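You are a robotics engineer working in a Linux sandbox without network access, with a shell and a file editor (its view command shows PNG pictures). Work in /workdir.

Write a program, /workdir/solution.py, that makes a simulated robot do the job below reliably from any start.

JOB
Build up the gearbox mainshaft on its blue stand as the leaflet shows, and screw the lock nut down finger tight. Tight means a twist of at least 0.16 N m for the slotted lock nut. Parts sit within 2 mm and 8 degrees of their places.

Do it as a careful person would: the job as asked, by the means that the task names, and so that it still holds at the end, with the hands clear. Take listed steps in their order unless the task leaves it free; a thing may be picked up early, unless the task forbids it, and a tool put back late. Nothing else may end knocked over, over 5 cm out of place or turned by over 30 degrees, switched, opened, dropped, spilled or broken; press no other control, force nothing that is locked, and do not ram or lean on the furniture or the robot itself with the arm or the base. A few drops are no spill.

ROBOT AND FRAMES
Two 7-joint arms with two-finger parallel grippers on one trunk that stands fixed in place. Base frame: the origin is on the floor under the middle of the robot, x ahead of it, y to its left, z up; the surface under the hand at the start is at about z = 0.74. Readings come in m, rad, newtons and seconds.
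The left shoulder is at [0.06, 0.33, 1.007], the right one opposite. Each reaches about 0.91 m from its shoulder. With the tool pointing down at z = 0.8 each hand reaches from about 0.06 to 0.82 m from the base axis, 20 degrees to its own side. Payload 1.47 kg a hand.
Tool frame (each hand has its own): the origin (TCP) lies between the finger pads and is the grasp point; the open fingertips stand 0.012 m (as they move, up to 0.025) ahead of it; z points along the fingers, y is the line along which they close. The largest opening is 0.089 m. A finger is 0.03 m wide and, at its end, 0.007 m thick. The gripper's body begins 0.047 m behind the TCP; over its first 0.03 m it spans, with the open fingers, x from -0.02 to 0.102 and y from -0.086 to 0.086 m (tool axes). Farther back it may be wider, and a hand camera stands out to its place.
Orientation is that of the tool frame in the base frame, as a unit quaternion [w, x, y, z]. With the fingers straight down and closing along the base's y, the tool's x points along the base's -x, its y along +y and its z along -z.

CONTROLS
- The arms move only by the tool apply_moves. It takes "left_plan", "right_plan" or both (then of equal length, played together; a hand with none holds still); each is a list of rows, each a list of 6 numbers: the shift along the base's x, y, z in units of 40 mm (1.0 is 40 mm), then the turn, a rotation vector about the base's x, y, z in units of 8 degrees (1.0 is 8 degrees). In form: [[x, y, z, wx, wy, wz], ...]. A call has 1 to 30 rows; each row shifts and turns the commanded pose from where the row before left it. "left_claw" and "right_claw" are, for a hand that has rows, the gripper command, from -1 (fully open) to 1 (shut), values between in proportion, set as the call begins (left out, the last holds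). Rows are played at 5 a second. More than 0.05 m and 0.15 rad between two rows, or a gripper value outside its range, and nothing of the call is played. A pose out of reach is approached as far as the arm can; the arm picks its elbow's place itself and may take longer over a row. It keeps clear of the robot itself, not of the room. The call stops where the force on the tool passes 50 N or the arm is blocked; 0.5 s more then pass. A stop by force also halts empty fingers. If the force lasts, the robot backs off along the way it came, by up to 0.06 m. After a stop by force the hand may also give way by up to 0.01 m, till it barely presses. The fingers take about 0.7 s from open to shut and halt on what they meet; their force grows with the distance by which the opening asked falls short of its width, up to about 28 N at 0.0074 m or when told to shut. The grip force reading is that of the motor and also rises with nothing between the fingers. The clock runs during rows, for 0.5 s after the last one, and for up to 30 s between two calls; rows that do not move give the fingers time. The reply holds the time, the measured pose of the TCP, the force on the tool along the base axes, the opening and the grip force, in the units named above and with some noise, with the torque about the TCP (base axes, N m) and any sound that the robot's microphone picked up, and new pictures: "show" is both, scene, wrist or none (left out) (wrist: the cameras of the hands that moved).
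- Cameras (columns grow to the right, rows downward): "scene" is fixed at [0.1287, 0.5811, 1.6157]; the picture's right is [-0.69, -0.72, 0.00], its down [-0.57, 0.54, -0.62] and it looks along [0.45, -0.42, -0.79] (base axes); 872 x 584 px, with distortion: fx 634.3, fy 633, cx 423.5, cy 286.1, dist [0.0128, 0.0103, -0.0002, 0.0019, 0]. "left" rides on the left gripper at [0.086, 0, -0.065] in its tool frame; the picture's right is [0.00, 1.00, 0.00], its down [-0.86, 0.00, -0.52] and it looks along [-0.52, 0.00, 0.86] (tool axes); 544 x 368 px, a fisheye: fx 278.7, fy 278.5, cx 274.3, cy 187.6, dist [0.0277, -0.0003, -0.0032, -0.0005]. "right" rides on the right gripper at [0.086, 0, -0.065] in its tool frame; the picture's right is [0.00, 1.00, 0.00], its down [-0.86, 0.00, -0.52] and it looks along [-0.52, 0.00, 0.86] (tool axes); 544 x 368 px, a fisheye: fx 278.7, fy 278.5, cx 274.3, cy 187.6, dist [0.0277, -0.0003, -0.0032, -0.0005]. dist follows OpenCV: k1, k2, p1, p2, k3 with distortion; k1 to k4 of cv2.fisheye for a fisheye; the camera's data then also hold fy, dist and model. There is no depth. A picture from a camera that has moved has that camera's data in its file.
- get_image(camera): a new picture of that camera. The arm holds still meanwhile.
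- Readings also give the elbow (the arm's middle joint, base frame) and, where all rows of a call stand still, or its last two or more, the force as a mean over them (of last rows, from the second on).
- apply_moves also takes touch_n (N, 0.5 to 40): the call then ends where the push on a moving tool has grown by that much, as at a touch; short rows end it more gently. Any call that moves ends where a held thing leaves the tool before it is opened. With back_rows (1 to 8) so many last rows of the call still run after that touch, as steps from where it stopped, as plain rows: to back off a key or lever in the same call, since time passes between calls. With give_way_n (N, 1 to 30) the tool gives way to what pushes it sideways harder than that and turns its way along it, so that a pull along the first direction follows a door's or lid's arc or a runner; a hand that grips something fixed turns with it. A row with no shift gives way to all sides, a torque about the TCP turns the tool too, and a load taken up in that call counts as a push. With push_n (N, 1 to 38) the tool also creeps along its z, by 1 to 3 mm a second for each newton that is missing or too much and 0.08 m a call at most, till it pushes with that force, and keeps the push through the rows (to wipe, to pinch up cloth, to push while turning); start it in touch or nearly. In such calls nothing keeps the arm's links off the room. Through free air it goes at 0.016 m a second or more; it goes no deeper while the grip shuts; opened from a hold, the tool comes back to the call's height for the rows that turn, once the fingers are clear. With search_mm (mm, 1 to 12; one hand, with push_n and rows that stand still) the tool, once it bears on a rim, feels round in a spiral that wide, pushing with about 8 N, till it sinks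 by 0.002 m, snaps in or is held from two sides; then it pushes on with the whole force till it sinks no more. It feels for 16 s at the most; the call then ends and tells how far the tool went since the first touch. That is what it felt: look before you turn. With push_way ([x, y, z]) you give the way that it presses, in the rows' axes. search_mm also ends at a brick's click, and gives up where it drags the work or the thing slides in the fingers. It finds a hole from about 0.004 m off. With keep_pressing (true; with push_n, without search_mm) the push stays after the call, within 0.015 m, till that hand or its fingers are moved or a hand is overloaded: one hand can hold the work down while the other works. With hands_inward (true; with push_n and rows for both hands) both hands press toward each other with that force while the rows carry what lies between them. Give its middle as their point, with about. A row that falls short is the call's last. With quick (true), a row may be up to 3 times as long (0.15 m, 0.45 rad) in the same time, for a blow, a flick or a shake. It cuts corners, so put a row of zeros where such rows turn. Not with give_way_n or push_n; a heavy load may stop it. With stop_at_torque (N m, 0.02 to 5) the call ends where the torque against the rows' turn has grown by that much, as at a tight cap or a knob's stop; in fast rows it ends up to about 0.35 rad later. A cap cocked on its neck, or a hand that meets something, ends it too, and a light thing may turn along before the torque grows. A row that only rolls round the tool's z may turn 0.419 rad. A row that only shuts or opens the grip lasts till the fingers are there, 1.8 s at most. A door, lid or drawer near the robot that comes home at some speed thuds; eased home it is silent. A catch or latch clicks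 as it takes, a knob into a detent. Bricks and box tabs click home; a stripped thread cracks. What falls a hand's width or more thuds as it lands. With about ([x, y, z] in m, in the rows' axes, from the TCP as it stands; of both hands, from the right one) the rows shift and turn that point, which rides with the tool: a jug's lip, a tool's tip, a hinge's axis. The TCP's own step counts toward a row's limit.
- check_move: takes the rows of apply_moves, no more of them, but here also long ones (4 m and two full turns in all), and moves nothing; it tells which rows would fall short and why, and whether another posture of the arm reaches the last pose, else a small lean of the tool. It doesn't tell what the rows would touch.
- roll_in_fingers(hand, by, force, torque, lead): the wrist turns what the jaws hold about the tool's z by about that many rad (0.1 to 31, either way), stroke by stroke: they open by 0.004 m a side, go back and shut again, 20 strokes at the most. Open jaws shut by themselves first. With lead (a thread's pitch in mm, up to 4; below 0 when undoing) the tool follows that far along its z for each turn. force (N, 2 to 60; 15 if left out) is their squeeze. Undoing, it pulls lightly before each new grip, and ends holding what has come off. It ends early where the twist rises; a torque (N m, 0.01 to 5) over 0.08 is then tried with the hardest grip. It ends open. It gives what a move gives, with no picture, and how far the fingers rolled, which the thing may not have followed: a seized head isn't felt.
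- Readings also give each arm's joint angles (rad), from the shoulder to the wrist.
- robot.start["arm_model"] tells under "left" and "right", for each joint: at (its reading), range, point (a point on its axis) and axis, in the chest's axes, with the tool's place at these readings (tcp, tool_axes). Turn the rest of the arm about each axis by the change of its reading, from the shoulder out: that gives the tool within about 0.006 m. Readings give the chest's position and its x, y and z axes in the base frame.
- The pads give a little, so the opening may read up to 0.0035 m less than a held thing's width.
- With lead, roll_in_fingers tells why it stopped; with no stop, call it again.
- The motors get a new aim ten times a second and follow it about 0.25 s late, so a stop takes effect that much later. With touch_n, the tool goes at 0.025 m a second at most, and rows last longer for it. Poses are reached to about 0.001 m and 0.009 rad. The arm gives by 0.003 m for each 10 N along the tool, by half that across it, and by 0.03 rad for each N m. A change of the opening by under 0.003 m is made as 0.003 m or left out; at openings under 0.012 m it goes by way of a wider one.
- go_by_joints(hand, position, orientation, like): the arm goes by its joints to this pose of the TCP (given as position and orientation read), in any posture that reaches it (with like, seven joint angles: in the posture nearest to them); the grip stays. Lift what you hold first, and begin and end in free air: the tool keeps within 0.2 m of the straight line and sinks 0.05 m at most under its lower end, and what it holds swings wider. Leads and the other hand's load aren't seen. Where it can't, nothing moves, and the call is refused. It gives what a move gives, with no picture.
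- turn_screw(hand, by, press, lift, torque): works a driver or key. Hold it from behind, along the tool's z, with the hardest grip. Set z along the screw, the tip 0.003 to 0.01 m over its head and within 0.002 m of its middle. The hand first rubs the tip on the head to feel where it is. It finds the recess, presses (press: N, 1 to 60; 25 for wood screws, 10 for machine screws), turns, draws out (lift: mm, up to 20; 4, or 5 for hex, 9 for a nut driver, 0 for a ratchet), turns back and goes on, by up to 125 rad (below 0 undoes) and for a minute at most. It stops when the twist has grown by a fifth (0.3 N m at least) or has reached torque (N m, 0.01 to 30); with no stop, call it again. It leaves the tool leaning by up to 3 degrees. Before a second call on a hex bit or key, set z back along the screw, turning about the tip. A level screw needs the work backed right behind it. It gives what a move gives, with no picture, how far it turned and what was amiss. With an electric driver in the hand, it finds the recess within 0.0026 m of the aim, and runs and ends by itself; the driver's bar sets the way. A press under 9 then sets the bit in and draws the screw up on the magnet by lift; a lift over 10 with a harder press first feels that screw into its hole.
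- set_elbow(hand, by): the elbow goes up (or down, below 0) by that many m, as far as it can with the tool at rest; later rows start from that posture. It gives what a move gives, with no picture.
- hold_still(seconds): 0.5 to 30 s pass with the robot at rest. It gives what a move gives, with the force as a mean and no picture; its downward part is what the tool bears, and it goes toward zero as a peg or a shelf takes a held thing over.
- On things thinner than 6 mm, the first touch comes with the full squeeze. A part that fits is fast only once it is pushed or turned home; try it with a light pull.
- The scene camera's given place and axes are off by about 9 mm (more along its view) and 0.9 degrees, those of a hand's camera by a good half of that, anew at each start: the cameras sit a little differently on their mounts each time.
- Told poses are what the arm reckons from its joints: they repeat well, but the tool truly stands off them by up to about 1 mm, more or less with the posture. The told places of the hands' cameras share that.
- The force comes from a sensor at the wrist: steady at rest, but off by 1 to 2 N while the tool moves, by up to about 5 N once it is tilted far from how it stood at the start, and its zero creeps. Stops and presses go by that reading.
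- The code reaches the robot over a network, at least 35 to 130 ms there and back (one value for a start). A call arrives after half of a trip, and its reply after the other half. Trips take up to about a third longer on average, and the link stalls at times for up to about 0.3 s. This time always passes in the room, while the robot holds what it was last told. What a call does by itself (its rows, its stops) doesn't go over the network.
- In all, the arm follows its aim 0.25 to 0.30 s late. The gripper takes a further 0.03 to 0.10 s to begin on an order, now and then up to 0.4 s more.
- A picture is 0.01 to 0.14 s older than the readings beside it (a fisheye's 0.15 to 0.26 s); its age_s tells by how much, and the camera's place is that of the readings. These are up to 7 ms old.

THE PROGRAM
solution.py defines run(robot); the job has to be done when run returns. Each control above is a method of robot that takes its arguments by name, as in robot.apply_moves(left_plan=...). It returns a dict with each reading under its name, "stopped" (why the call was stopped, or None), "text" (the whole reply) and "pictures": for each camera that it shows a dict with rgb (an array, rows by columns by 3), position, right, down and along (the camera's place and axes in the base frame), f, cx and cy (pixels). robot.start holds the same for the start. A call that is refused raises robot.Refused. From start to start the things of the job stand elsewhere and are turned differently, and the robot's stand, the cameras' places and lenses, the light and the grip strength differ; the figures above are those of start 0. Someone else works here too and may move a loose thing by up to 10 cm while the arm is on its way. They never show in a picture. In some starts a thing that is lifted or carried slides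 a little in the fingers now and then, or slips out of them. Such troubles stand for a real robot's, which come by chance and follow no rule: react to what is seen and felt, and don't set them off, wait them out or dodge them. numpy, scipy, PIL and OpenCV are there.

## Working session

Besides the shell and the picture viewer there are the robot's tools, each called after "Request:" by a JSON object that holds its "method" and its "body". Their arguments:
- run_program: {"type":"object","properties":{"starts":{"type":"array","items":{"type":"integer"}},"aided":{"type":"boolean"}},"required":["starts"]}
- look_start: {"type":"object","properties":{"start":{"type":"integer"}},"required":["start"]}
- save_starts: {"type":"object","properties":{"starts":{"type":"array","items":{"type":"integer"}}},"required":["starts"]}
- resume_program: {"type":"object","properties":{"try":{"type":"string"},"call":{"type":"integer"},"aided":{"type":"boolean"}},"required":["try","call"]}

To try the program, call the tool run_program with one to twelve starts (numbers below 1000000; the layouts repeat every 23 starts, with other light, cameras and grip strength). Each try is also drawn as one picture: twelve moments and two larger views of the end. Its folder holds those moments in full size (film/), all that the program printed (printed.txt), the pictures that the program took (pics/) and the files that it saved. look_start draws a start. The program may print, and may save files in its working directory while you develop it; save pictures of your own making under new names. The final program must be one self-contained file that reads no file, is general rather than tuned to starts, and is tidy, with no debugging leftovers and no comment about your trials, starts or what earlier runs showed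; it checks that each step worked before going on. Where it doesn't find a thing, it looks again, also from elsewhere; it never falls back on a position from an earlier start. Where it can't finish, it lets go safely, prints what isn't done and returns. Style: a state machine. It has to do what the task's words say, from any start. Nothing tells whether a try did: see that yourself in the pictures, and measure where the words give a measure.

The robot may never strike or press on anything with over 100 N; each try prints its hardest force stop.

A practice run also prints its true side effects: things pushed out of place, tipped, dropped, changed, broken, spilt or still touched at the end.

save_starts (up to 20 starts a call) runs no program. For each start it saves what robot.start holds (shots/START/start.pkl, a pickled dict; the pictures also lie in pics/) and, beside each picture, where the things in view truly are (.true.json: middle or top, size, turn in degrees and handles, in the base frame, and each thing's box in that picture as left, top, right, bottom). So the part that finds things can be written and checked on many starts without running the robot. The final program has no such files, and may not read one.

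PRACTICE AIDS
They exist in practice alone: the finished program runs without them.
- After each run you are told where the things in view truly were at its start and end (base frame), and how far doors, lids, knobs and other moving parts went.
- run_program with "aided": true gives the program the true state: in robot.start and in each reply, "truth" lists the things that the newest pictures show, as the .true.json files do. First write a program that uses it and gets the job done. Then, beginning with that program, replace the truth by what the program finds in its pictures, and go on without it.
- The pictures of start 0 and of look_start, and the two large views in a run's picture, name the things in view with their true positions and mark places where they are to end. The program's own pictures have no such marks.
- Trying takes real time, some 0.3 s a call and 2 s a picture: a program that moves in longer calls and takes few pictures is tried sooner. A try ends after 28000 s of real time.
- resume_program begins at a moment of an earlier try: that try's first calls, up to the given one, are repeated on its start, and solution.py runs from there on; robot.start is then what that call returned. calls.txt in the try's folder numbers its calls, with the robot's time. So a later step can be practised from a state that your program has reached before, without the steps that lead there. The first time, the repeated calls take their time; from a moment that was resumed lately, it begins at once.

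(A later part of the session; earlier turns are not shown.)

```bash
cd /workdir; cat src/g_chart.py src/h_grasp.py
```

```text
def mosaic(views, height):
    """The median tones of all views on a level plane, and how many views show each cell."""
    points = np.dstack([GRID, np.full(GRID.shape[:2], height)])
    layers = np.full((len(views), *points.shape), np.inf, np.float16)
    for layer, view in zip(layers, views):
        tones = view.tones(points)
        shown = (tones[..., 3] > 0) & (np.linalg.norm(points - view.p, axis=-1) < 0.56)
        layer[shown] = tones[shown, :3]
    count = np.isfinite(layers[..., 0]).sum(0)
    layers.sort(0)
    middle = sum(np.take_along_axis(layers, (np.maximum(count - k, 0) // 2)[None, ..., None], 0)[0] for k in (0, 1))
    return np.where(count[..., None] > 0, middle.astype(np.float32) / 2, 0), count


def find_rectangle(chart, half, top, allowed):
    """The prism of about this size along whose outline the chart steps up the most."""
    along = np.linspace(-0.9, 0.9, 16)
    outline = np.vstack([np.stack([along * 0 + side, along][::order], 1) for side in (-1, 1) for order in (-1, 1)])
    normals = np.trunc(outline)

    def step(x, y, yaw, a, b, reach):
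        ends = (outline * np.stack([a, b], 1)[:, None] + reach * np.array([-normals, normals])[:, None]) @ [1, 1j]
        ends = ends * np.exp(1j * yaw)[:, None] + (x + 1j * y)[:, None]
        inner, outer = look_up(chart, np.stack([ends.real, ends.imag], -1))
        return (inner - outer).mean(1)

    places = GRID[::5, ::5][(allowed & (ndimage.uniform_filter(chart, int(min(half) / CELL)) > 0.6))[::5, ::5]]
    if not len(places):
        raise Trouble("the stand or a board is not in sight")
    trials = np.array([(x, y, yaw, *half) for x, y in places for yaw in np.arange(-90, 90, 10) * DEG])
    start = trials[np.argmax(np.hstack([step(*some.T, 0.014) for some in np.array_split(trials, 18)]))]
    change = maximise(lambda trials, soft: step(*(start + trials).T, 0.006 if soft else 0.002),
                      [0.005, 0.005, 0.06, 0.003, 0.003], 12)[1]
    x, y, yaw, a, b = start + change
    return Prism((x, y), top, half=(a, b), yaw=yaw)


def round_things(odd):
    """Places where something round stands out in a chart, and how clearly it does."""
    x, y = np.mgrid[-22:23, -22:23] * CELL
    radius, sector = np.hypot(x, y), np.arctan2(y, x) // (np.pi / 3) % 6
    response = 0
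    for inner, outer in (0.006, 0.016), (0.011, 0.024), (0.019, 0.028), (0.016, 0.031):
        body, around = (radius > inner) & (radius < outer), (radius > outer + 0.004) & (radius < outer + 0.011)
        sectors = np.sort([cv2.filter2D(odd, -1, body * (sector == k) / body.sum() * 6) for k in range(6)], 0)
        inside = 0.5 * sectors.mean(0) + 0.5 * sectors[:2].mean(0)
        response = np.maximum(response, inside - 0.6 * cv2.filter2D(odd, -1, around / around.sum()))
    peaks = (response == ndimage.maximum_filter(response, 15)) & (response > 0.15)
    return sorted(zip(GRID[peaks], response[peaks]), key=lambda site: -site[1])[:60]


class Bench:
    """What stands on the bench: the stand's plate, the boards, tall things, the parts and other small things."""

    def __init__(self, views, kinds, mistakes):
        tones, count = mosaic(views, BOARD)
        x, y = GRID[..., 0], GRID[..., 1]
        blue = ndimage.grey_closing(np.clip(tones[..., 1] / 0.25 - 2.4, 0, 1), 11)
        self.plate = find_rectangle(blue, (0.045, 0.052), BENCH + 0.013, (count > 1) & (x < 0.8))
        stand, pale = self.plate.beside(GRID), np.clip(tones[..., 1] / 0.3 - 0.3, 0, 1)
        self.boards = [find_rectangle(pale, (0.15, 0.098), BOARD, (stand < 0.3) & (x < 0.75) & (side > 0.1))
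                       for side in (y - self.plate.middle[1], self.plate.middle[1] - y)]
        boards = np.minimum(*(board.beside(GRID) for board in self.boards))

        foreign = (pale > 0.5) & (boards > 0.006) & (stand > 0.006) | (count == 0) & ((y > 0.5) | (x > 0.7))
        foreign = ndimage.binary_opening(foreign, np.ones((5, 5)))
        labels, number = ndimage.label(foreign)
        large = ndimage.sum(foreign, labels, np.arange(number + 1)) * CELL ** 2 > 0.007
        tall = ndimage.binary_opening(large[labels], np.ones((9, 9)))
        self.tall = np.float32(CELL * (ndimage.distance_transform_edt(~tall) - ndimage.distance_transform_edt(tall)))

        white, odd = np.median(tones[boards < -0.01], 0), 0
        for layer in tones, mosaic(views, BENCH + 0.023)[0]:
            share = np.where(abs(boards) < 0.012, np.clip(layer[..., 1] / white[1], 0, 1), boards < 0)[..., None]
            distance = np.linalg.norm((layer - share * white) * ([0.8, 2.5, 5] + share * [1, 0, 0]), axis=-1)
            odd = odd + np.clip(distance - 0.18, 0, 0.6)
        clear = (self.tall > np.where(y > 0.6, 0.03, 0.008)) & (stand > 0.002) & (abs(x - 0.6) < 0.37)
        sites = round_things(np.float32(odd * clear))
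        self.parts = self.identify(views, sites, kinds, mistakes)
        self.clutter = [Prism(site, BENCH + 0.024, 0.013) for site, _ in sites
                        if all(part.prism().beside(site) > 0.008 for part in self.parts)]

    @staticmethod
    def identify(views, sites, kinds, mistakes):
        """Shares out the sites among the parts, so that all together fit best."""
        fits = []
        for site, clearness in sites:
            place = np.array([*site, BENCH + 0.02])
            near = sorted((view for view in views if view.shows(place)), key=lambda v: np.linalg.norm(v.p - place))
            if len(near) < 2:
                continue
            crops = Crops(near[:5], place)
            for kind in dict.fromkeys(kinds):
                part = crops.search(kind, site)
                part.score = crops.judge(part) + 0.3 * min(clearness, 0.7) - 0.3 * min(part.tilt, 0.5) * (part.tilt < 1)
                part.score -= 0.15 * sum(wrong.kind is kind and wrong.prism().beside(part.middle) < 0 for wrong in mistakes)
                fits.append(part)
        groups = []
        for part in sorted(fits, key=lambda part: -part.score):
            group = next((g for g in groups if np.linalg.norm((g[None].middle - part.middle)[:2]) < 0.026), None)
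            if group is None:
                groups.append(group := {None: part})
            group.setdefault(part.kind, part)
        scores = np.array([[group[kind].score if kind in group else -9 for group in groups] for kind in kinds])
        return [groups[j][kinds[i]] for i, j in zip(*linear_sum_assignment(-scores)) if scores[i, j] > -9]

    def ground(self, part):
        """The height of the level ground that alone bears the part, or None if it is near an edge."""
        radius = part.prism().radius
        board, plate = min(board.beside(part.middle) for board in self.boards), self.plate.beside(part.middle)
        if board < -3 * MM:
            return PEG_SEAT if part.kind.thin and part.low > (BOARD + PEG_SEAT) / 2 - MM else BOARD
        return BENCH if min(board, plate) > radius + MM else None
HOVER = 0.055
LEANS = {50 * DEG: 0.0, 58 * DEG: 0.1, 68 * DEG: 0.5, 35 * DEG: 0.5, 18 * DEG: 0.9, 0.0: 0.8}


def pad_point(lean, width):
    """The point of the tool, level with the lowest edge of its leaning pads, that goes on a part's axis."""
    ahead = np.clip(3 * MM * (1 / np.tan(lean + 1e-3) - np.tan(lean)), -1.5 * MM, 15 * MM)
    return np.array([ahead * np.cos(lean) - 0.015, 0, fingertip(width) + ahead * np.sin(lean)])


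def room_for_shaft(point, up):
    """How far the shaft may reach past a point of the tool before it meets the palm or the camera."""
    along = (GRIPPER_BODY - point) @ up
    in_way = np.linalg.norm(GRIPPER_BODY - point - along[:, None] * up, axis=1) < 0.0115
    return along[in_way].min(initial=1.0) - 3 * MM


def upright(held, heading, foot):
    """The pose of the tool that stands the held part upright with its foot at this place."""
    R = aim(heading, 0) @ tilt_to(-held.axis).T
    return foot - R @ held.foot, R


@dataclass
class Grasp:
    p: np.ndarray
    R: np.ndarray
    opening: float
    held: Part      # the part as it will sit in the fingers
    cost: float

    @property
    def away(self):
        """The way up along the pads."""
        return unit(UP - self.R[:, 1] * self.R[2, 1])


def holds(kind):
    """Ways to hold a part: lean, height of the pads' lowest edge over its foot, slack of the fingers, cost."""
    if kind.thin:
        ways = [(lean, -3 * MM, cost) for lean, cost in LEANS.items()] + [(0.0, 0.5 * MM, 2.0)]
    else:
        ways = [(lean, kind.belt[0] + rise, cost + 100 * rise) for lean, cost in LEANS.items()
                for rise in (3 * MM, 6 * MM, 10 * MM) if kind.belt[0] + rise < kind.belt[1] - 4.5 * MM]
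    return [(lean, rise, slack, cost + extra) for lean, rise, cost in ways
            for slack, extra in ((16 * MM, 0), (8 * MM, 0.5))]


def plan_grasp(hand, part, room, fits_shaft):
    """The best grasp that the hand can reach, or None. Grasps that also suit the shaft come first."""
    kind, options = part.kind, []
    axes = [part.axis, -part.axis] if part.tilt > 60 * DEG else [part.axis]
    for axis, (lean, rise, slack, cost) in product(axes, holds(kind)):
        headings = np.arctan2(axis[1], axis[0]) + np.arange(36) * 10 * DEG
        R = tilt_to(axis) @ np.array([aim(heading, 0) for heading in headings]) @ aim(0, 0).T @ aim(0, lean)
        up = R[0].T @ axis
        held = Part(kind, pad_point(lean, kind.diameter) + up * (kind.height / 2 - rise), up)
        p = part.middle - R @ held.middle
        opening = min(kind.diameter + slack, WIDEST)
        points = placed(np.vstack([gripper_points(opening), *finger_points(kind.diameter)]), p, R)
        free = np.flatnonzero((points[..., 2].min(1) > BENCH + min(MM, abs(rise) / 2)) & (TRUNK.beside(points).min(1) > 0.03))
        free = free[room.clearance(points[free], 0.004).min(1) > min(2 * MM, abs(rise) / 2)]
        tight = 1 - room.clearance(points[free] + 0.004 * UP, 0.012).min(1) / 0.012
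        cost += 0 if fits_shaft(held) else 5
        options += [Grasp(p[i], R[i], opening, held, cost + 2 * squeeze ** 2) for i, squeeze in zip(free, tight)]
    options.sort(key=lambda grasp: grasp.cost)
    best = None
    for first in range(0, len(options), 120):
        some = options[first:first + 120]
        if best and best.cost < some[0].cost:
            break
        p, R = np.array([grasp.p for grasp in some]), np.array([grasp.R for grasp in some])
        q, strain = hand.arm.postures(p, R)
        above, reached = hand.arm.solve(p + HOVER * np.array([grasp.away for grasp in some]), R, q, 14)
        gap = np.minimum(hand.arm_gaps(q, room), hand.arm_gaps(above, room))
        extra = strain + 0.1 * abs(q - hand.q).max(1) + 20 * np.maximum(0.025 - gap, 0)
        for i in np.flatnonzero(reached & np.isfinite(strain) & (gap > 0.004)):
            some[i].cost += extra[i]
            best = some[i] if best is None or some[i].cost < best.cost else best
    return best
```

```bash
cd /workdir; cat src/i_job.py; cat dev.py lg.sh build.py
```

```text
# Camera x and y, heading and lean of the hand for each picture of the survey.
SURVEY = [(0.56, 0.3, 120, 20), (0.48, 0.5, 90, 20), (0.66, 0.5, 90, 20), (0.66, 0.24, 40, 45), (0.78, 0.3, 0, 10),
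          (0.48, 0.3, 0, 10), (0.4, 0.14, -90, 25), (0.62, 0.12, -80, 45), (0.72, 0.04, 0, 20), (0.74, -0.1, -45, 30),
          (0.64, -0.2, -90, 30), (0.48, -0.2, -90, 10), (0.48, 0.0, -150, 30)]
RESTS = {"left": (np.array([0.36, 0.40, 1.10]), aim(0, 0)), "right": (np.array([0.25, -0.48, 1.12]), aim(-60 * DEG, 0))}
SHAFT_HEIGHT = 0.1765
NUT_PITCH = 1.5
NUT_TORQUE = 0.25
PROBE_LEAN = 64 * DEG
TWIST = 64 * DEG
ATTEMPTS = 7


class Job:
    """The state machine. Each state is a method that returns the next state, or None at the end."""

    def __init__(self, robot):
        self.left, self.right = Hand(robot, "left"), Hand(robot, "right")
        self.hand = self.left
        self.bench = self.tip = self.heading = self.part = self.views = None
        self.feel_error = None      # by how much a felt height reads too high
        self.step = self.attempts = self.surveys = 0
        self.threaded = False       # the present part is, or may be, on the shaft
        self.mistakes, self.pegs = [], {}

    def run(self):
        state = self.survey
        while state:
            try:
                state = state()
            except Trouble as trouble:
                print(f"{self.kind.name}: {trouble}")
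                self.attempts += 1
                state = self.recover if self.attempts < ATTEMPTS else self.give_up

    @property
    def kind(self):
        return STEPS[self.step][0]

    @property
    def seat(self):
        return BENCH + STEPS[self.step][1]

    @property
    def stack_top(self):
        return BENCH + max([STEPS[0][1]] + [seat + kind.height for kind, seat in STEPS[:self.step]])

    def on_axis(self, height):
        return np.array([*self.tip[:2], height])

    def room(self, without=None, stack=True):
        if self.bench is None:
            return UNEXPLORED
        middle = self.bench.plate.middle if self.tip is None else self.tip
        prisms = [self.bench.plate, Prism(middle, BENCH + 0.042, 0.03), *self.bench.boards, *self.bench.clutter]
        prisms += [part.prism() for part in self.bench.parts if part is not without]
        if stack:
            prisms += [Prism(middle, BENCH + SHAFT_HEIGHT + 0.007, 0.017)]
            prisms += [Prism(middle, BENCH + seat + kind.height, kind.diameter / 2) for kind, seat in STEPS[:self.step + 1]]
        return Room(prisms, self.bench.tall)

    def rest(self, hand):
        hand.travel(*RESTS[hand.side], self.room())

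    # Looking

    def survey(self):
        """Photographs the bench, calibrates the camera and finds all that is still to be fitted."""
        self.rest(self.right)
        self.left.grip(WIDEST)
        shift = 0.03 * min(self.surveys, 1) * level(2.4 * self.surveys)
        self.surveys += 1
        views, room = [], self.room()
        for x, y, heading, lean in SURVEY:
            R = aim(heading * DEG, lean * DEG)
            places = np.array([x, y, 1.08]) - R @ LENS + np.array([shift, 0 * shift])
            q, strain = self.left.arm.postures(places, np.array([R, R]))
            usable = np.isfinite(strain) & (self.left.gaps(q, room) > 0)
            if usable.any():
                self.left.travel(places[usable.argmax()], R, room)
                views.append(self.left.look())
        if self.left.mount is None:
            self.left.mount = calibrate(views)
            for view in views:
                view.remount(self.left.mount)
        self.bench = Bench(views, [kind for kind, _ in STEPS[self.step:]], self.mistakes)
        self.views = views
        return self.gauge_shaft if self.feel_error is None else self.locate

    def gauge_shaft(self):
        """Measures the tip as the camera will see it while threading, and feels the height of the collar."""
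        tip = Part(SHAFT_TIP, np.array([*self.bench.plate.middle, BENCH + SHAFT_HEIGHT - SHAFT_TIP.height / 2]), UP)
        views = [view for view in self.views if view.shows(tip.middle)]
        tip = Crops(views, tip.middle).fit(tip, 0.003, 1e-4)
        self.tip = np.array([*tip.middle[:2], BENCH + SHAFT_HEIGHT])
        self.heading = self.choose_heading()
        R = aim(self.heading, 50 * DEG)
        offset = 0.012 * UP - R @ pad_point(50 * DEG, 0.04)
        self.left.travel(self.tip + offset + 0.02 * UP, R, self.room())
        for _ in range(2):
            self.left.settle(self.tip + offset, R)
            tip = Part(SHAFT_TIP, self.tip - UP * SHAFT_TIP.height / 2, UP)
            self.tip[:2] = centred(self.left.look(), tip, 1.5 * MM).middle[:2]
        error = self.feel_top(0.030, self.seat, self.tip[2]) - self.seat
        if abs(error) > 4 * MM:
            raise Trouble("the shaft's collar is not where it was expected")
        self.feel_error = error
        self.withdraw()
        return self.locate

    def choose_heading(self):
        """A heading at the shaft from which the hand reaches every seat and can twist a part by one spline."""
        room = self.room(stack=False)
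        for heading in np.array([-100, -90, -80, -110, 10, 0, 20]) * DEG:
            poses = [(aim(heading + twist, lean), height) for twist, height in ((0, 0.2), (0, 0.05), (TWIST, 0.08))
                     for lean in (50 * DEG, 68 * DEG)]
            p = np.array([self.on_axis(BENCH + height) - R @ pad_point(50 * DEG, 0.04) for R, height in poses])
            q, strain = self.left.arm.postures(p, np.array([R for R, _ in poses]))
            if np.isfinite(strain).all() and self.left.arm_gaps(q, room).min() > 0.005:
                return heading
        raise Trouble("the hand cannot work at the shaft")

    def close_looks(self, place):
        """Two pictures of a place from different sides, past the shaft and the tall things."""
        ways = np.array([UP * np.cos(slant) + level(turn) * np.sin(slant)
                         for slant in (0.52, 0.75) for turn in np.arange(12) * 30 * DEG])
        room = self.room()
        open_sight = room.clearance(place + np.linspace(0.04, 0.2, 17)[:, None, None] * ways).min(0) > 0.012
        steep, views = ways[:, 2] > 0.8, []
        self.left.grip(WIDEST)
        for _ in range(2):
            fresh = open_sight & (angle_between(ways, views[0].p - place) > 0.7 if views else True)
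            for distance, usable in (0.19, steep), (0.26, steep), (0.24, ~steep), (0.33, True):
                view = self.left.view_from(place, ways[fresh & usable], distance, room)
                if view:
                    views.append(view)
                    break
        return views

    def measure(self, part, views):
        """Fits the part to the views and lays it level where it stands on level ground."""
        crops = Crops(views, part.middle)
        found = max(crops.search(part.kind, part.middle), crops.fit(part, 0.001, 0.05, resting), key=lambda p: p.score)
        ground = self.bench.ground(found)
        lying = found.tilt > 60 * DEG
        axis = unit(found.axis * [1, 1, 0]) if lying else UP
        if ground and angle_between(found.axis, axis) < (25 if part.kind.thin else 10) * DEG:
            top = found.middle + (found.axis - axis) * part.kind.height / 2 * (not lying)
            flat = crops.fit(Part(part.kind, top, axis), 0.001, 1e-4)
            if abs(flat.low - ground) < 5 * MM:
                found = flat.moved(UP * (ground - flat.low), np.eye(3))
        if crops.judge(found) < -0.33:
            self.mistakes.append(part)
            raise Trouble("it is not where it was seen")
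        self.bench.parts[self.bench.parts.index(part)] = self.part = found

    def locate(self):
        """Looks closely at the next part."""
        parts = [part for part in self.bench.parts if part.kind is self.kind]
        if not parts:
            raise Trouble("it is not in sight")
        part = min(parts, key=lambda part: np.linalg.norm(part.middle - self.tip))
        views = self.close_looks(part.middle)
        if len(views) < 2:
            raise Trouble("the camera cannot get near it")
        self.measure(part, views)
        self.views = views
        return self.pick

    # Handling

    def fits_shaft(self, held):
        """Whether a part that is held like this can be lowered far enough before the shaft meets the hand."""
        return self.deepest(held) < self.seat + (0.018 if self.step < 3 else 0)

    def deepest(self, held):
        return self.tip[2] - room_for_shaft(held.foot, held.axis)

    def pick(self):
        """Takes the part; the right hand takes what the left cannot reach."""
        self.hand = self.left
        grasp = plan_grasp(self.left, self.part, self.room(self.part), self.fits_shaft)
        if grasp:
            self.hover(grasp)
            view = self.left.look()
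            self.measure(self.part, self.views + [view])
            latest = Crops([view], self.part.middle)
            again = latest.fit(self.part, (0.003, 0.003, 0.001), 1e-4)
            if np.linalg.norm((again.middle - self.part.middle)[:2]) > 3 * MM or latest.judge(again) < -0.45:
                raise Trouble("it has moved")
            grasp = plan_grasp(self.left, self.part, self.room(self.part), self.fits_shaft)
        if not grasp:
            grasp = plan_grasp(self.right, self.part, self.room(self.part), lambda held: True)
            if not grasp:
                raise Trouble("neither hand can reach it")
            self.hand = self.right
            self.rest(self.left)
        hand = self.hand
        self.hover(grasp)
        hand.settle(grasp.p + 0.03 * grasp.away, grasp.R)
        hand.slide(grasp.p, grasp.R, step=0.005, touch=5)
        if np.linalg.norm(hand.p - grasp.p) > 3.5 * MM:
            raise Trouble("the fingers met something on their way down")
        self.close_on(hand, Part(self.kind, self.part.middle, grasp.R @ grasp.held.axis))
        self.bench.parts.remove(self.part)
        if self.part.low > PEG_SEAT - MM:
            self.pegs[self.step] = self.part.foot
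            self.bench.clutter.append(Prism(self.part.middle, BENCH + 0.024, self.kind.bore / 2 + 0.004))
        hand.slide(hand.p + HOVER * grasp.away, step=0.008)
        return self.thread if hand is self.left and self.fits_shaft(hand.held) else self.set_aside

    def hover(self, grasp):
        self.hand.grip(grasp.opening)
        self.hand.travel(grasp.p + HOVER * grasp.away, grasp.R, self.room())

    @staticmethod
    def close_on(hand, part):
        """Shuts the fingers on the part, which centres it between them."""
        hand.grip(0)
        if not -4.5 * MM < hand.width - part.kind.diameter < 1.5 * MM:
            raise Trouble("the fingers did not close on it")
        held = part.moved(-hand.R.T @ hand.p, hand.R.T)
        hand.held = Part(part.kind, held.middle * [1, 0, 1], unit(held.axis * [1, 0, 1]))

    def free_place(self, hand):
        """A pose that stands the held part on its peg or on a free piece of the bench."""
        room = self.room()
        if self.kind.thin and self.step in self.pegs:
            places = [self.pegs[self.step]]
            room.prisms = [prism for prism in room.prisms if prism.radius == 0 or prism.beside(places[0]) > 0]
        else:
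            places = box_points((0.34, 0.54), self.tip[1] + np.array([-0.3, 0.3]), (BENCH, BENCH), 0.02)
            cost = np.linalg.norm(places - [0.44, self.tip[1], BENCH], axis=1) - 6 * room.clearance(places, 0.08)
            places = places[np.argsort(cost)[:40]]
        for place in places:
            p, R = map(np.array, zip(*(upright(hand.held, heading, place) for heading in np.arange(24) * 15 * DEG)))
            q, strain = hand.arm.postures(p, R)
            points = placed(hand.outline(hand.width + 0.016), p + 2 * MM * UP, R)
            free = (room.clearance(points).min(1) > MM) & (TRUNK.beside(points).min(1) > 0.03)
            cost = np.where(free & (hand.arm_gaps(q, room) > 0.01), strain + 0.2 * abs(q - hand.q).max(1), np.inf)
            if cost.min() < 2:
                return p[cost.argmin()], R[cost.argmin()]
        raise Trouble("there is no place to set it down")

    def set_aside(self):
        """Stands the part where the left hand can take it well."""
        hand, held = self.hand, self.hand.held
        p, R = self.free_place(hand)
        hand.travel(p + 0.045 * UP, R, self.room())
        hand.settle(p + 0.02 * UP, R)
        hand.slide(p - 4 * MM * UP, R, step=0.004, touch=4)
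        hand.grip(hand.width + 0.016)
        self.bench.parts.append(held.moved(hand.p, hand.R))
        hand.slide(hand.p + HOVER * UP)
        if hand is self.right:
            self.rest(hand)
        self.attempts += 1
        return self.locate if self.attempts < ATTEMPTS else self.give_up

    # Work at the shaft

    def look_in_hand(self):
        """Measures how the part sits in the fingers, in which it may have slid."""
        hand = self.left
        view = hand.look()
        before, pads = hand.held.moved(hand.p, hand.R), hand.R[:, 1]

        def between_pads(kind, middles, axes):
            return -(((middles - before.middle) @ pads) / 0.008) ** 2

        crops = Crops([view], before.middle)
        found = max((crops.fit(before, (shift, shift, 1e-5), 1e-4, between_pads) for shift in (0.001, 0.004)),
                    key=lambda part: part.score)
        hand.held = centred(view, found, MM).moved(-hand.R.T @ hand.p, hand.R.T)

    @property
    def foot(self):
        return self.left.p + self.left.R @ self.left.held.foot

    def thread(self):
        """Brings the part over the tip, lowers it as far as it goes and lets go."""
        hand = self.left
        hand.travel(*upright(hand.held, self.heading, self.tip + 0.035 * UP), self.room())
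        self.threaded = True
        for _ in range(3):
            hand.settle(*upright(hand.held, self.heading, self.tip + 0.02 * UP))
            self.look_in_hand()
            if not self.fits_shaft(hand.held) and self.deepest(hand.held) > self.seat + 0.024:
                break
            hand.settle(*upright(hand.held, self.heading, self.tip + 0.006 * UP))
            self.work_down()
            if self.foot[2] < self.tip[2] - 4 * MM:
                hand.grip(hand.width + 0.016)
                return self.check
            hand.slide(hand.p + 0.01 * UP)
        self.threaded = False
        hand.slide(hand.p + 0.02 * UP)
        return self.set_aside

    def lower(self, goal):
        """Lowers the held part until it touches; tells whether it got down to the goal."""
        self.left.slide(self.left.p + UP * (goal - 2 * MM - self.foot[2]), step=0.005, touch=6)
        return self.foot[2] < goal + 2.5 * MM

    def work_down(self):
        """Lowers the held part towards its seat, past steps and into splines."""
        hand = self.left
        under_foot = self.foot[2] - placed(np.vstack(finger_points(hand.width)), hand.p, hand.R)[:, 2].min()
        goal = max(self.seat, self.deepest(hand.held) + 2 * MM, self.finger_stop() + under_foot)
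        if self.kind is LOCK_NUT:
            goal = self.tip[2] - 6.5 * MM
        for _ in range(3):
            if self.lower(goal):
                return
            if self.kind.splines and self.foot[2] < self.seat + 0.022:
                return self.twist_in(goal)
            height = self.foot[2]
            hand.play([[0.0] * 6] * 3, push_n=8, search_mm=3, push_way=[0, 0, -1])
            if self.foot[2] > height - 1.5 * MM:
                return

    def finger_stop(self):
        """The height at which fingers that hold the present part come down on the parts below."""
        wider = [seat + kind.belt[1] for kind, seat in STEPS[:self.step] if kind.diameter > self.kind.diameter - MM]
        return BENCH + max(wider, default=0)

    def twist_in(self, goal):
        """Turns the part a little at a time until its splines take."""
        hand, start = self.left, self.foot[2]
        if start < self.seat + 0.012:
            return
        for twist in np.arange(4 * DEG, TWIST + DEG, 4 * DEG):
            hand.slide(*upright(hand.held, self.heading + twist, self.on_axis(start + 1.5 * MM)))
            if self.lower(goal) or self.foot[2] < start - 4 * MM:
                return

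    def feel_top(self, opening, height, start):
        """Presses the fingertips down on both sides of the shaft from `start`; gives the height at which they stop."""
        hand = self.left
        R, corner = aim(self.heading, PROBE_LEAN), np.array([-0.015, 0, fingertip(opening)])
        hand.slide(hand.p + UP * max(0, start + 0.004 - placed(corner[None], hand.p, hand.R)[0, 2]), step=0.015)
        hand.settle(self.on_axis(start + 0.004) - R @ corner, R)
        hand.grip(opening)
        corner[2] = fingertip(hand.width)
        hand.slide(self.on_axis(height - 0.005) - R @ corner, R, step=0.005, touch=8)
        return (hand.p + hand.R @ corner)[2]

    def withdraw(self):
        hand = self.left
        hand.slide(hand.p + UP * max(0.01, self.tip[2] + 0.035 - placed(hand.outline(), hand.p, hand.R)[:, 2].min()))

    def excess(self, start):
        """By how much the top of the present part stands too high."""
        top = self.seat + self.kind.height
        return self.feel_top(max(self.kind.bore, 0.018) + 2.5 * MM, top, start) - self.feel_error - top

    def check(self):
        """Presses on the part and feels whether it sits at its height."""
        hand = self.left
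        start = min(hand.p[2] + self.kind.height - 0.008, self.tip[2] + self.kind.height)
        excess = self.excess(max(start, self.seat + self.kind.height + 0.004))
        print(f"{self.kind.name}: {excess / MM:+.1f} mm")
        if self.kind is LOCK_NUT and 8 * MM < excess < 13 * MM:
            self.withdraw()
            return self.tighten
        if excess < -2 * MM:
            self.threaded = False
            raise Trouble("it is not on the shaft")
        if excess > 1.6 * MM:
            self.part = Part(self.kind, self.on_axis(self.seat + excess + self.kind.height / 2), UP)
            self.attempts += 1
            return self.reseat if self.attempts < ATTEMPTS else self.give_up
        self.withdraw()
        self.step, self.attempts, self.threaded = self.step + 1, 0, False
        return self.locate

    def reseat(self):
        """Takes hold of a part that is stuck on the shaft, frees it and lowers it again."""
        hand, kind = self.left, self.kind
        rise = max(-3 * MM if kind.thin else kind.belt[0] + 3 * MM, self.finger_stop() + 1.5 * MM - self.part.foot[2])
        if rise > kind.belt[1] - 3 * MM:
            return self.check
        hand.slide(hand.p + 0.006 * UP)
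        hand.grip(kind.diameter + 0.012)
        R = aim(self.heading, 58 * DEG)
        p = self.part.foot + rise * UP - R @ pad_point(58 * DEG, kind.diameter)
        hand.settle(p + UP * (kind.height - rise + 0.006), R)
        hand.slide(p, R, step=0.005, touch=5)
        self.close_on(hand, self.part)
        hand.slide(hand.p + 0.003 * UP, step=0.002, touch=15)
        self.look_in_hand()
        hand.slide(*upright(hand.held, self.heading, self.on_axis(self.foot[2])), touch=10)
        self.work_down()
        hand.grip(hand.width + 0.016)
        return self.check

    def tighten(self):
        """Rolls the nut down with upright fingers until it is tight, and feels that it is on its seat."""
        hand, R = self.left, aim(self.heading, 0)
        foot = self.tip[2] - 6.5 * MM
        hand.grip(LOCK_NUT.diameter + 0.012)
        hand.travel(self.tip + 0.06 * UP, R, self.room())
        for _ in range(8):
            hand.settle(self.on_axis(max(foot, self.seat) + 4.5 * MM + fingertip(LOCK_NUT.diameter)), R)
            start = hand.p[2]
            hand.call("roll_in_fingers", hand="left", by=31, force=15, torque=NUT_TORQUE, lead=NUT_PITCH)
            foot -= start - hand.p[2]
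            if hand.stopped:
                break
        tight = "torque" in (hand.stopped or "")
        self.withdraw()
        hand.travel(self.tip + 0.04 * UP, aim(self.heading, PROBE_LEAN), self.room())
        excess = self.excess(self.tip[2] + 0.008)
        print(f"{self.kind.name}: {excess / MM:+.1f} mm")
        self.withdraw()
        if not tight or abs(excess) > 2 * MM:
            raise Trouble("it is not tight on its seat")
        return self.finish

    # Ends and recovery

    def clear_off(self):
        """Lifts the working hand out of whatever it was doing."""
        hand = self.hand
        low = placed(hand.outline(), hand.p, hand.R)[:, 2].min()
        at_shaft = self.tip is not None and np.linalg.norm((hand.p - self.tip)[:2]) < 0.035
        if not hand.held or at_shaft and low < self.tip[2]:
            hand.grip(hand.width + 0.012)
        if at_shaft:
            self.withdraw()
        elif low < BENCH + 0.06:
            hand.slide(hand.p + UP * (BENCH + 0.06 - low), step=0.015)

    def recover(self):
        self.clear_off()
        if self.hand.held:
            self.threaded = False
            return self.set_aside
        if self.threaded:
            self.left.travel(self.tip + 0.05 * UP, aim(self.heading, PROBE_LEAN), self.room())
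            return self.check
        return self.survey

    def finish(self):
        self.rest(self.left)
        print("The mainshaft is built up and the lock nut is tight.")

    def give_up(self):
        """Lets go safely and tells what is left undone."""
        for action in self.clear_off, lambda: self.hand.held and self.set_aside(), lambda: self.rest(self.hand):
            try:
                action()
            except Trouble as trouble:
                print(f"While leaving: {trouble}")
        print("Not done:", ", ".join(kind.name for kind, _ in STEPS[self.step:]))


def run(robot):
    Job(robot).run()
"""Development wrapper: logs calls and compares estimates with the truth (aided runs only)."""
import sys, time, json, pickle, functools, traceback
import built
from built import *
np.set_printoptions(precision=4, suppress=True, linewidth=200)
LOG = open('log.txt', 'w', buffering=1)
def log(*a): print(*a, file=LOG)
class Spy:
    def __init__(s, robot):
        s.r, s.start, s.Refused, s.n, s.truth, s.t, s.np, s.pics = robot, robot.start, robot.Refused, 0, [], 0, 0, []
    def __getattr__(s, name):
        f = getattr(s.r, name)
        def g(**k):
            s.n += 1
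            try: r = f(**k)
            except s.Refused as e:
                log(f'  #{s.n} {name} REFUSED {e}'); raise
            if name == 'get_image':
                s.truth = r.get('truth') or []; s.np += 1
                log(f'  #{s.n} image {k["camera"]} (pic {s.np})'); return r
            s.t = r['t']; side = k.get('hand') or ('right' if 'right_plan' in k else 'left')
            a = {x: y for x, y in k.items() if not x.endswith('_plan') and x not in ('hand', 'like', 'orientation', 'position')}
            pl = k.get(side + '_plan')
            if pl is not None: a['d'] = (np.sum(pl, 0) * [40, 40, 40, 8, 8, 8]).round(1).tolist(); a['n'] = len(pl)
            extra = [f'{x}={r[x]}' for x in r if not x.startswith(("left_", "right_", "chest", "left j", "right j")) and x not in ('t', 'text', 'pictures', 'truth', 'stopped')]
            log(f'  #{s.n} t={s.t:.1f} {side[0]} {name[:6]} {a} -> p={np.array(r[side+"_position"])} w={r[side+"_width"]:.4f} F={np.array(r[side+"_contact_force"])} T={np.array(r[side+"_torque"])}', r['stopped'] or '', *extra)
            return r
        return g
def true_of(spy, name, near):
    c = [t for t in spy.truth if t['name'] == name and 'centre' in t]
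    return min(c, key=lambda t: np.linalg.norm(near - t['centre'])) if c else None
def cmp(spy, part):
    t = true_of(spy, part.kind.name, part.middle)
    s = f'{part.kind.name} at {part.middle} tilt {part.tilt/DEG:.1f} score {part.score:.2f}'
    return s + (f' | err {((part.middle-t["centre"])*1e3).round(1)} true tilt {t["tilt"]} yaw {t["yaw"]}' if t else ' | no truth')
def instrument(spy):
    def wrap(cls, name, after=None, before=None):
        if not hasattr(cls, name): return
        f = getattr(cls, name)
        @functools.wraps(f)
        def g(self, *a, **k):
            if before: before(self, *a)
            try: r = f(self, *a, **k)
            except Trouble as e:
                log(f'!! {name}: {e}'); raise
            if after: after(self, r, *a)
            return r
        setattr(cls, name, g)
    for n in STATES:
        wrap(Job, n, before=lambda j, n=n: log(f'== {n} step {j.step} {j.kind.name} attempts {j.attempts} t={spy.t:.0f} cpu={time.process_time():.0f} real={time.time()-T0:.0f}'))
    wrap(Job, 'measure', lambda j, r, *a: log('   measure', cmp(spy, j.part)))
    wrap(Job, 'look_in_hand', lambda j, r: log('   in hand', cmp(spy, j.left.held.moved(j.left.p, j.left.R)), 'held', j.left.held.middle, j.left.held.axis), lambda j: log('   before ', j.left.held.middle, j.left.held.axis))
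    wrap(Job, 'gauge_shaft', lambda j, r: log('   tip', j.tip, 'heading', j.heading / DEG, 'feel', j.feel_error, [t for t in spy.truth if 'shaft' in t['name']][:1]))
    wrap(Job, 'work_down', lambda j, r, *a: log('   foot over seat', round((j.foot[2] - j.seat) * 1e3, 1)))
    wrap(Job, 'survey', lambda j, r: [log('   found', p.kind.name, p.middle, round(p.tilt / DEG), round(p.score, 2)) for p in j.bench.parts])
    pg = built.plan_grasp
    def plan(*a, **k):
        g = pg(*a, **k)
        log('   grasp', a[0].side, g and f'lean {np.arctan2(g.held.axis[0],-g.held.axis[2])/DEG:.0f} open {g.opening:.3f} cost {g.cost:.2f} p {g.p} y {g.R[:,1].round(2)}'); return g
    built.plan_grasp = plan
STATES = [n for n in 'survey gauge_shaft locate pick set_aside thread check reseat tighten recover finish give_up'.split()]
T0 = time.time()
def run(robot):
    spy = Spy(robot); instrument(spy)
    try: built.run(spy)
    except Exception:
        log(traceback.format_exc()); raise
    log(f'END t={spy.t:.0f} cpu={time.process_time():.0f} real={time.time()-T0:.0f}')
#!/bin/bash
# lg.sh run pattern lines
awk -v p="$2" 'index($0,p){f=1} f' /workdir/runs/$1/log.txt | sed -E 's/ +(left|right) joints allow.*//; s/stopped in row [0-9]+ \((left|right) hand\): //; s/the force on the tool changed by as much as was asked.*/TOUCH/; s/\{.d.: //; s/, 0.0, 0.0, 0.0\]/]/; s/l apply_ //' | cut -c1-${4:-260} | head -${3:-60}
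import glob,sys
parts=[open(f).read().strip('\n') for f in sorted(glob.glob('/workdir/src/*.py'))]
open('/workdir/built.py','w').write('\n\n\n'.join(parts)+'\n')
```

```bash
cd /workdir; cat exp3.py; cat rl.py data.py t15.py t17.py; ls runs shots start0/pics
```

```text
import os
from dev import *
def run(robot):
    spy=Spy(robot); instrument(spy); s=int(os.getcwd().split('start')[-1]); v=s%4
    J=Job(spy); h=J.left; J.survey(); J.gauge_shaft()
    def true(tag):
        h.look(); t=true_of(spy,J.kind.name,J.tip)
        say(tag,'TRUE',t and (((np.array(t['centre'])-J.on_axis(J.seat+J.kind.height/2))*1e3).round(1),'tilt',t['tilt'],'yaw',t['yaw']))
    def say(*a): log('>>',*a)
    def st(tag): say(tag,'foot',((J.foot-J.on_axis(J.seat))*1e3).round(1),'F',h.force,bool(h.stopped))
    if v==0:
        h.grip(WIDEST)
        for z in (.905,.86):
            R=aim(J.heading,50*DEG); eye=J.on_axis(z)-level(J.heading)*.075+UP*.035
            R=aim(J.heading,85*DEG); eye=J.on_axis(z+.03)-level(J.heading)*.10
            h.travel(eye-R@LENS+UP*.1-level(J.heading)*.0,R,Room([])); h.slide(eye-R@LENS,R,touch=5); h.look(); h.slide(h.p+.1*UP)
    rnd=np.random.default_rng(s)
    for step in (11,12):
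        J.step=step; say('PART',J.kind.name,'variant',v)
        try:
            J.locate(); assert J.pick()==J.thread
            h.travel(*upright(h.held,J.heading,J.tip+0.035*UP),J.room())
            h.settle(*upright(h.held,J.heading,J.tip+0.008*UP)); J.look_in_hand()
            for k in range(14 if step==11 else 0):
                off=np.array([*rnd.normal(0,.0005,2),0])*(k>1)
                h.settle(*upright(h.held,J.heading,J.tip+off+0.002*UP)); a=((J.foot-J.tip)*1e3).round(1)[:2]
                h.slide(h.p+UP*(J.seat-J.foot[2]),step=.002,touch=3); st(f'from {a}')
                h.slide(h.p+UP*(J.tip[2]+.003-J.foot[2]),step=.004)
                if J.foot[2]<J.tip[2]: st('STUCK'); h.slide(h.p+UP*.01,step=.004)
            J.look_in_hand()
            h.settle(*upright(h.held,J.heading,J.tip+0.002*UP)); h.slide(h.p+UP*(J.seat-J.foot[2]),step=.002,touch=3); st('last')
            if step==11:
                for k in range(12):
                    if J.foot[2]<J.seat+.001: break
                    h.play([[0,0,0,0,0,(-1)**k*.5]]*8,push_n=(5,8,8,12)[v],push_way=[0,0,-1],about=(J.foot-h.p).tolist(),**({'give_way_n':1} if v>1 else {})); st('twist')
            true('end'); h.grip(h.width+.005); true('released'); h.grip(h.width+.012); J.withdraw()
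        except Trouble as e:
            say('TROUBLE',e); J.clear_off(); h.grip(WIDEST)
"""Helpers to load pictures of a dev run."""
from data import *
import re
def run_views(d):
    """All left views of a run, calibrated on the first 13, with the log text before each."""
    fs=sorted(glob.glob(d+'/pics/*left.png'),key=lambda f:int(f.split('/')[-1].split('_')[0]))[1:]
    L=open(d+'/log.txt').read().split('\n'); idx=[i for i,l in enumerate(L) if ' image left' in l]
    cf=d+'/mount.pkl'
    if not os.path.exists(cf):
        n=sum(i<[k for k,l in enumerate(L) if l.startswith('   found')][0] for i in idx)
        pickle.dump(calibrate([View(pic(f),np.zeros(6),WIDEST) for f in fs[:n]]),open(cf,'wb'))
    m=pickle.load(open(cf,'rb'))
    class Lazy:
        def __init__(s,f,i):
            s.f,s.i=f,i; s.before=L[max(0,i-3):i]; s.after=L[i+1:i+4]; s.state=[l for l in L[:i] if l.startswith('==')][-1]
        def view(s): return View(pic(s.f),m,float(re.findall(r' w=([0-9.]+)',L[s.i-1])[0]))
    return [Lazy(f,i) for f,i in zip(fs,idx)],L
def vec(s): return np.array([float(x) for x in s.split()])
def ring(im,to,c,r,col,axis=UP):
    P=np.array([level(t) for t in np.arange(24)*15*DEG])@tilt_to(axis).T*r+c
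    for q in to(P): cv2.circle(im,(int(q[0]*16),int(q[1]*16)),14,col,-1,cv2.LINE_AA,4)
from built import *
import glob,json,pickle,os,sys,time
from tr import truth
np.set_printoptions(precision=3,suppress=True,linewidth=170)
def pic(f):
    d=json.load(open(f[:-4]+'.json')); d['rgb']=cv2.imread(f)[...,::-1].copy(); return d
def rundir(s): return sorted(glob.glob(f'/workdir/runs/01[89]_start{s}')+glob.glob(f'/workdir/runs/020_start{s}'))[-1]
NAMES=['washer','needle','gear','ring','hub','sleeve','spacer','bearing','nut']
def load(s):
    d=rundir(s); fs=sorted(glob.glob(d+'/pics/*left.png'))[1:]; log=json.load(open(d+'/log.json')); del fs[13]; assert len(fs)==len(log)
    cf=f'/workdir/cache/cal{s}.pkl'
    if not os.path.exists(cf):
        vs=[View(pic(f),np.zeros(6),WIDEST) for f,l in zip(fs,log) if l['tag']=='survey']
        t=time.process_time(); m,P=calibrate(vs); pickle.dump((m,P),open(cf,'wb'))
        m2,_=calibrate(vs[::2]); m3,_=calibrate(vs[1::2])
        print(s,len(P),round(time.process_time()-t,1),(m[:3]*1e3).round(1),(m[3:]/DEG).round(2),((m2-m3)[:3]*1e3).round(1),((m2-m3)[3:]/DEG).round(2))
    m,P=pickle.load(open(cf,'rb'))
    vs=[View(pic(f),m,WIDEST) for f in fs]
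    for v,l,f in zip(vs,log,fs): v.tag=l['tag']; v.truth=l['truth']; v.file=f
    survey=[v for v in vs if v.tag=='survey']; T={}
    for v in survey:
        for t in v.truth:
            if 'size' in t: T[t['name']+str(np.round(t['centre'],2))]=t
    parts=[t for t in T.values() if any(n in t['name'] for n in NAMES)]
    for t in parts: t['views']=[v for v in vs if v.tag==t['name']+str(t['centre'])]
    return dict(survey=survey,parts=parts,others=[t for t in T.values() if 'views' not in t],P=P,mount=m)
STARTS=[s for s in range(23) if s!=20]
def sheet(ims,cols,out='/workdir/v/m.jpg'):
    from mont import mont
    mont([np.ascontiguousarray(i[...,::-1]) for i in ims],cols,out)
def crop(v,c,size=.09,n=180,img=None):
    c=np.array(c); d=unit(c-v.p); r=unit(np.cross(d,UP)); dn=np.cross(d,r); t=(np.arange(n)+.5)/n*size-size/2
    uv=v.pixel(c+t[None,:,None]*r+t[:,None,None]*dn).astype(np.float32)
    im=cv2.remap(v.rgb if img is None else img,uv[...,0],uv[...,1],cv2.INTER_CUBIC)
    def to(P):
        q=np.array(P)-v.p; q=q*(np.linalg.norm(c-v.p)/(q@d))[...,None]; return np.stack([q@r,q@dn],-1)/size*n+n/2-.5
    return im,to
if __name__=='__main__':
    for s in STARTS[int(sys.argv[1])::2]: load(s)
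from data import *
ALL=[k for k,_ in STEPS]; K={k.name:k for k in ALL}; J={}
for s in STARTS[int(sys.argv[1])::2]:
    d=load(s); t0=time.process_time(); B=Bench(d['survey'],ALL,[]); dt=time.process_time()-t0; pickle.dump(B,open(f'cache/bench{s}.pkl','wb'))
    bad=[]
    for p in B.parts:
        t=min((t for t in d['parts'] if t['name']==p.kind.name),key=lambda t:np.linalg.norm(p.middle-t['centre'])); e=(p.middle-t['centre'])*1e3
        J.setdefault(p.kind.name,[[],[],[]])[0].append(p.score)
        if abs(e).max()>4 or abs(min(p.tilt/DEG,180-p.tilt/DEG)-t['tilt'])>9: bad.append((p.kind.name,e.round().tolist(),round(p.tilt/DEG),t['tilt']))
        if len(t['views'])==2 and not (s==0 and 'small needle' in t['name']):
            cr=Crops(t['views'],p.middle); J[p.kind.name][1].append(cr.judge(cr.search(p.kind,p.middle)))
            q=p.middle+[.05,.04,0]
            if all(np.linalg.norm(q-t2['centre'])>.04 for t2 in d['parts']): cr=Crops(t['views'],q); J[p.kind.name][2].append(cr.judge(cr.search(p.kind,q)))
    print(s,round(dt,1),len(B.parts),len(B.clutter),bad)
pickle.dump(J,open(f'cache/J{sys.argv[1]}.pkl','wb'))
from data import *
class Rb:
    def __init__(s,st): s.start=st
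for s in STARTS[int(sys.argv[1])::2]:
    st=pickle.load(open(f'shots/{s}/start.pkl','rb')); st.setdefault('stopped',None); J=Job(Rb(st)); J.bench=B=pickle.load(open(f'cache/bench{s}.pkl','rb')); d=load(s)
    for p in B.parts: p.kind=[k for k,_ in STEPS if k.name==p.kind.name][0]
    J.tip=np.array([*B.plate.middle,.9165]); out=[]; t0=time.process_time()
    try: J.heading=J.choose_heading()
    except Trouble as e: print(e); J.heading=0
    for i in range(14):
        J.step=i; part=min([p for p in B.parts if p.kind is J.kind],key=lambda p:np.linalg.norm(p.middle-J.tip))
        c=part.middle; vs=min(d['parts'],key=lambda t:np.linalg.norm(t['centre']-c))['views']*(s>0)
        if len(vs)<2: vs=vs+sorted([v for v in d['survey'] if v.shows(c)],key=lambda v:np.linalg.norm(v.p-c))[:3]
        try: J.measure(part,vs); part=J.part
        except Trouble: out.append(f'LOST({i},{len(vs)})')
        j=Crops(vs,part.middle).judge(part)
        if j<-.15: out.append(f'j{i}={j:.2f}')
        g=plan_grasp(J.left,part,J.room(part),J.fits_shaft); tag=''
        if not g: g=plan_grasp(J.right,part,J.room(part),lambda h:True); tag='R'
        if not g: out.append(f'NONE({i},{c.round(2)})')
        else:
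            lean=np.arctan2(g.held.axis[0],-g.held.axis[2])/DEG
            if tag or g.cost>1.1: out.append(f'{tag}{i}:l{lean:.0f}c{g.cost:.1f}t{part.tilt/DEG:.0f}{c[:2].round(2)}')
        B.parts.remove(part)
    print(s,round(J.heading/DEG),round(time.process_time()-t0),*out)
runs:
003_start0
004_start0
005_start3
006_start0
006_start11
006_start20
007_start0
007_start11
008_start0
009_start0
010_start0
011_start0
012_start0
013_start0
014_start0
015_start0
016_start0
017_start0
017_start11
018_start0
018_start1
018_start10
018_start11
018_start2
018_start3
018_start4
018_start5
018_start6
018_start7
018_start8
018_start9
019_start12
019_start13
019_start14
019_start15
019_start16
019_start17
019_start18
019_start19
019_start20
019_start21
019_start22
020_start0
020_start1
021_start0
021_start1
021_start10
021_start2
021_start3
021_start33
021_start4
021_start47
021_start5
021_start6
021_start7
021_start8
022_start1
022_start2
022_start3
022_start8

shots:
0
1
10
11
12
13
14
15
16
17
18
19
2
20
21
22
3
4
5
6
7
8
9

start0/pics:
000_left.json
000_left.png
000_right.json
000_right.png
000_scene.json
000_scene.png
```

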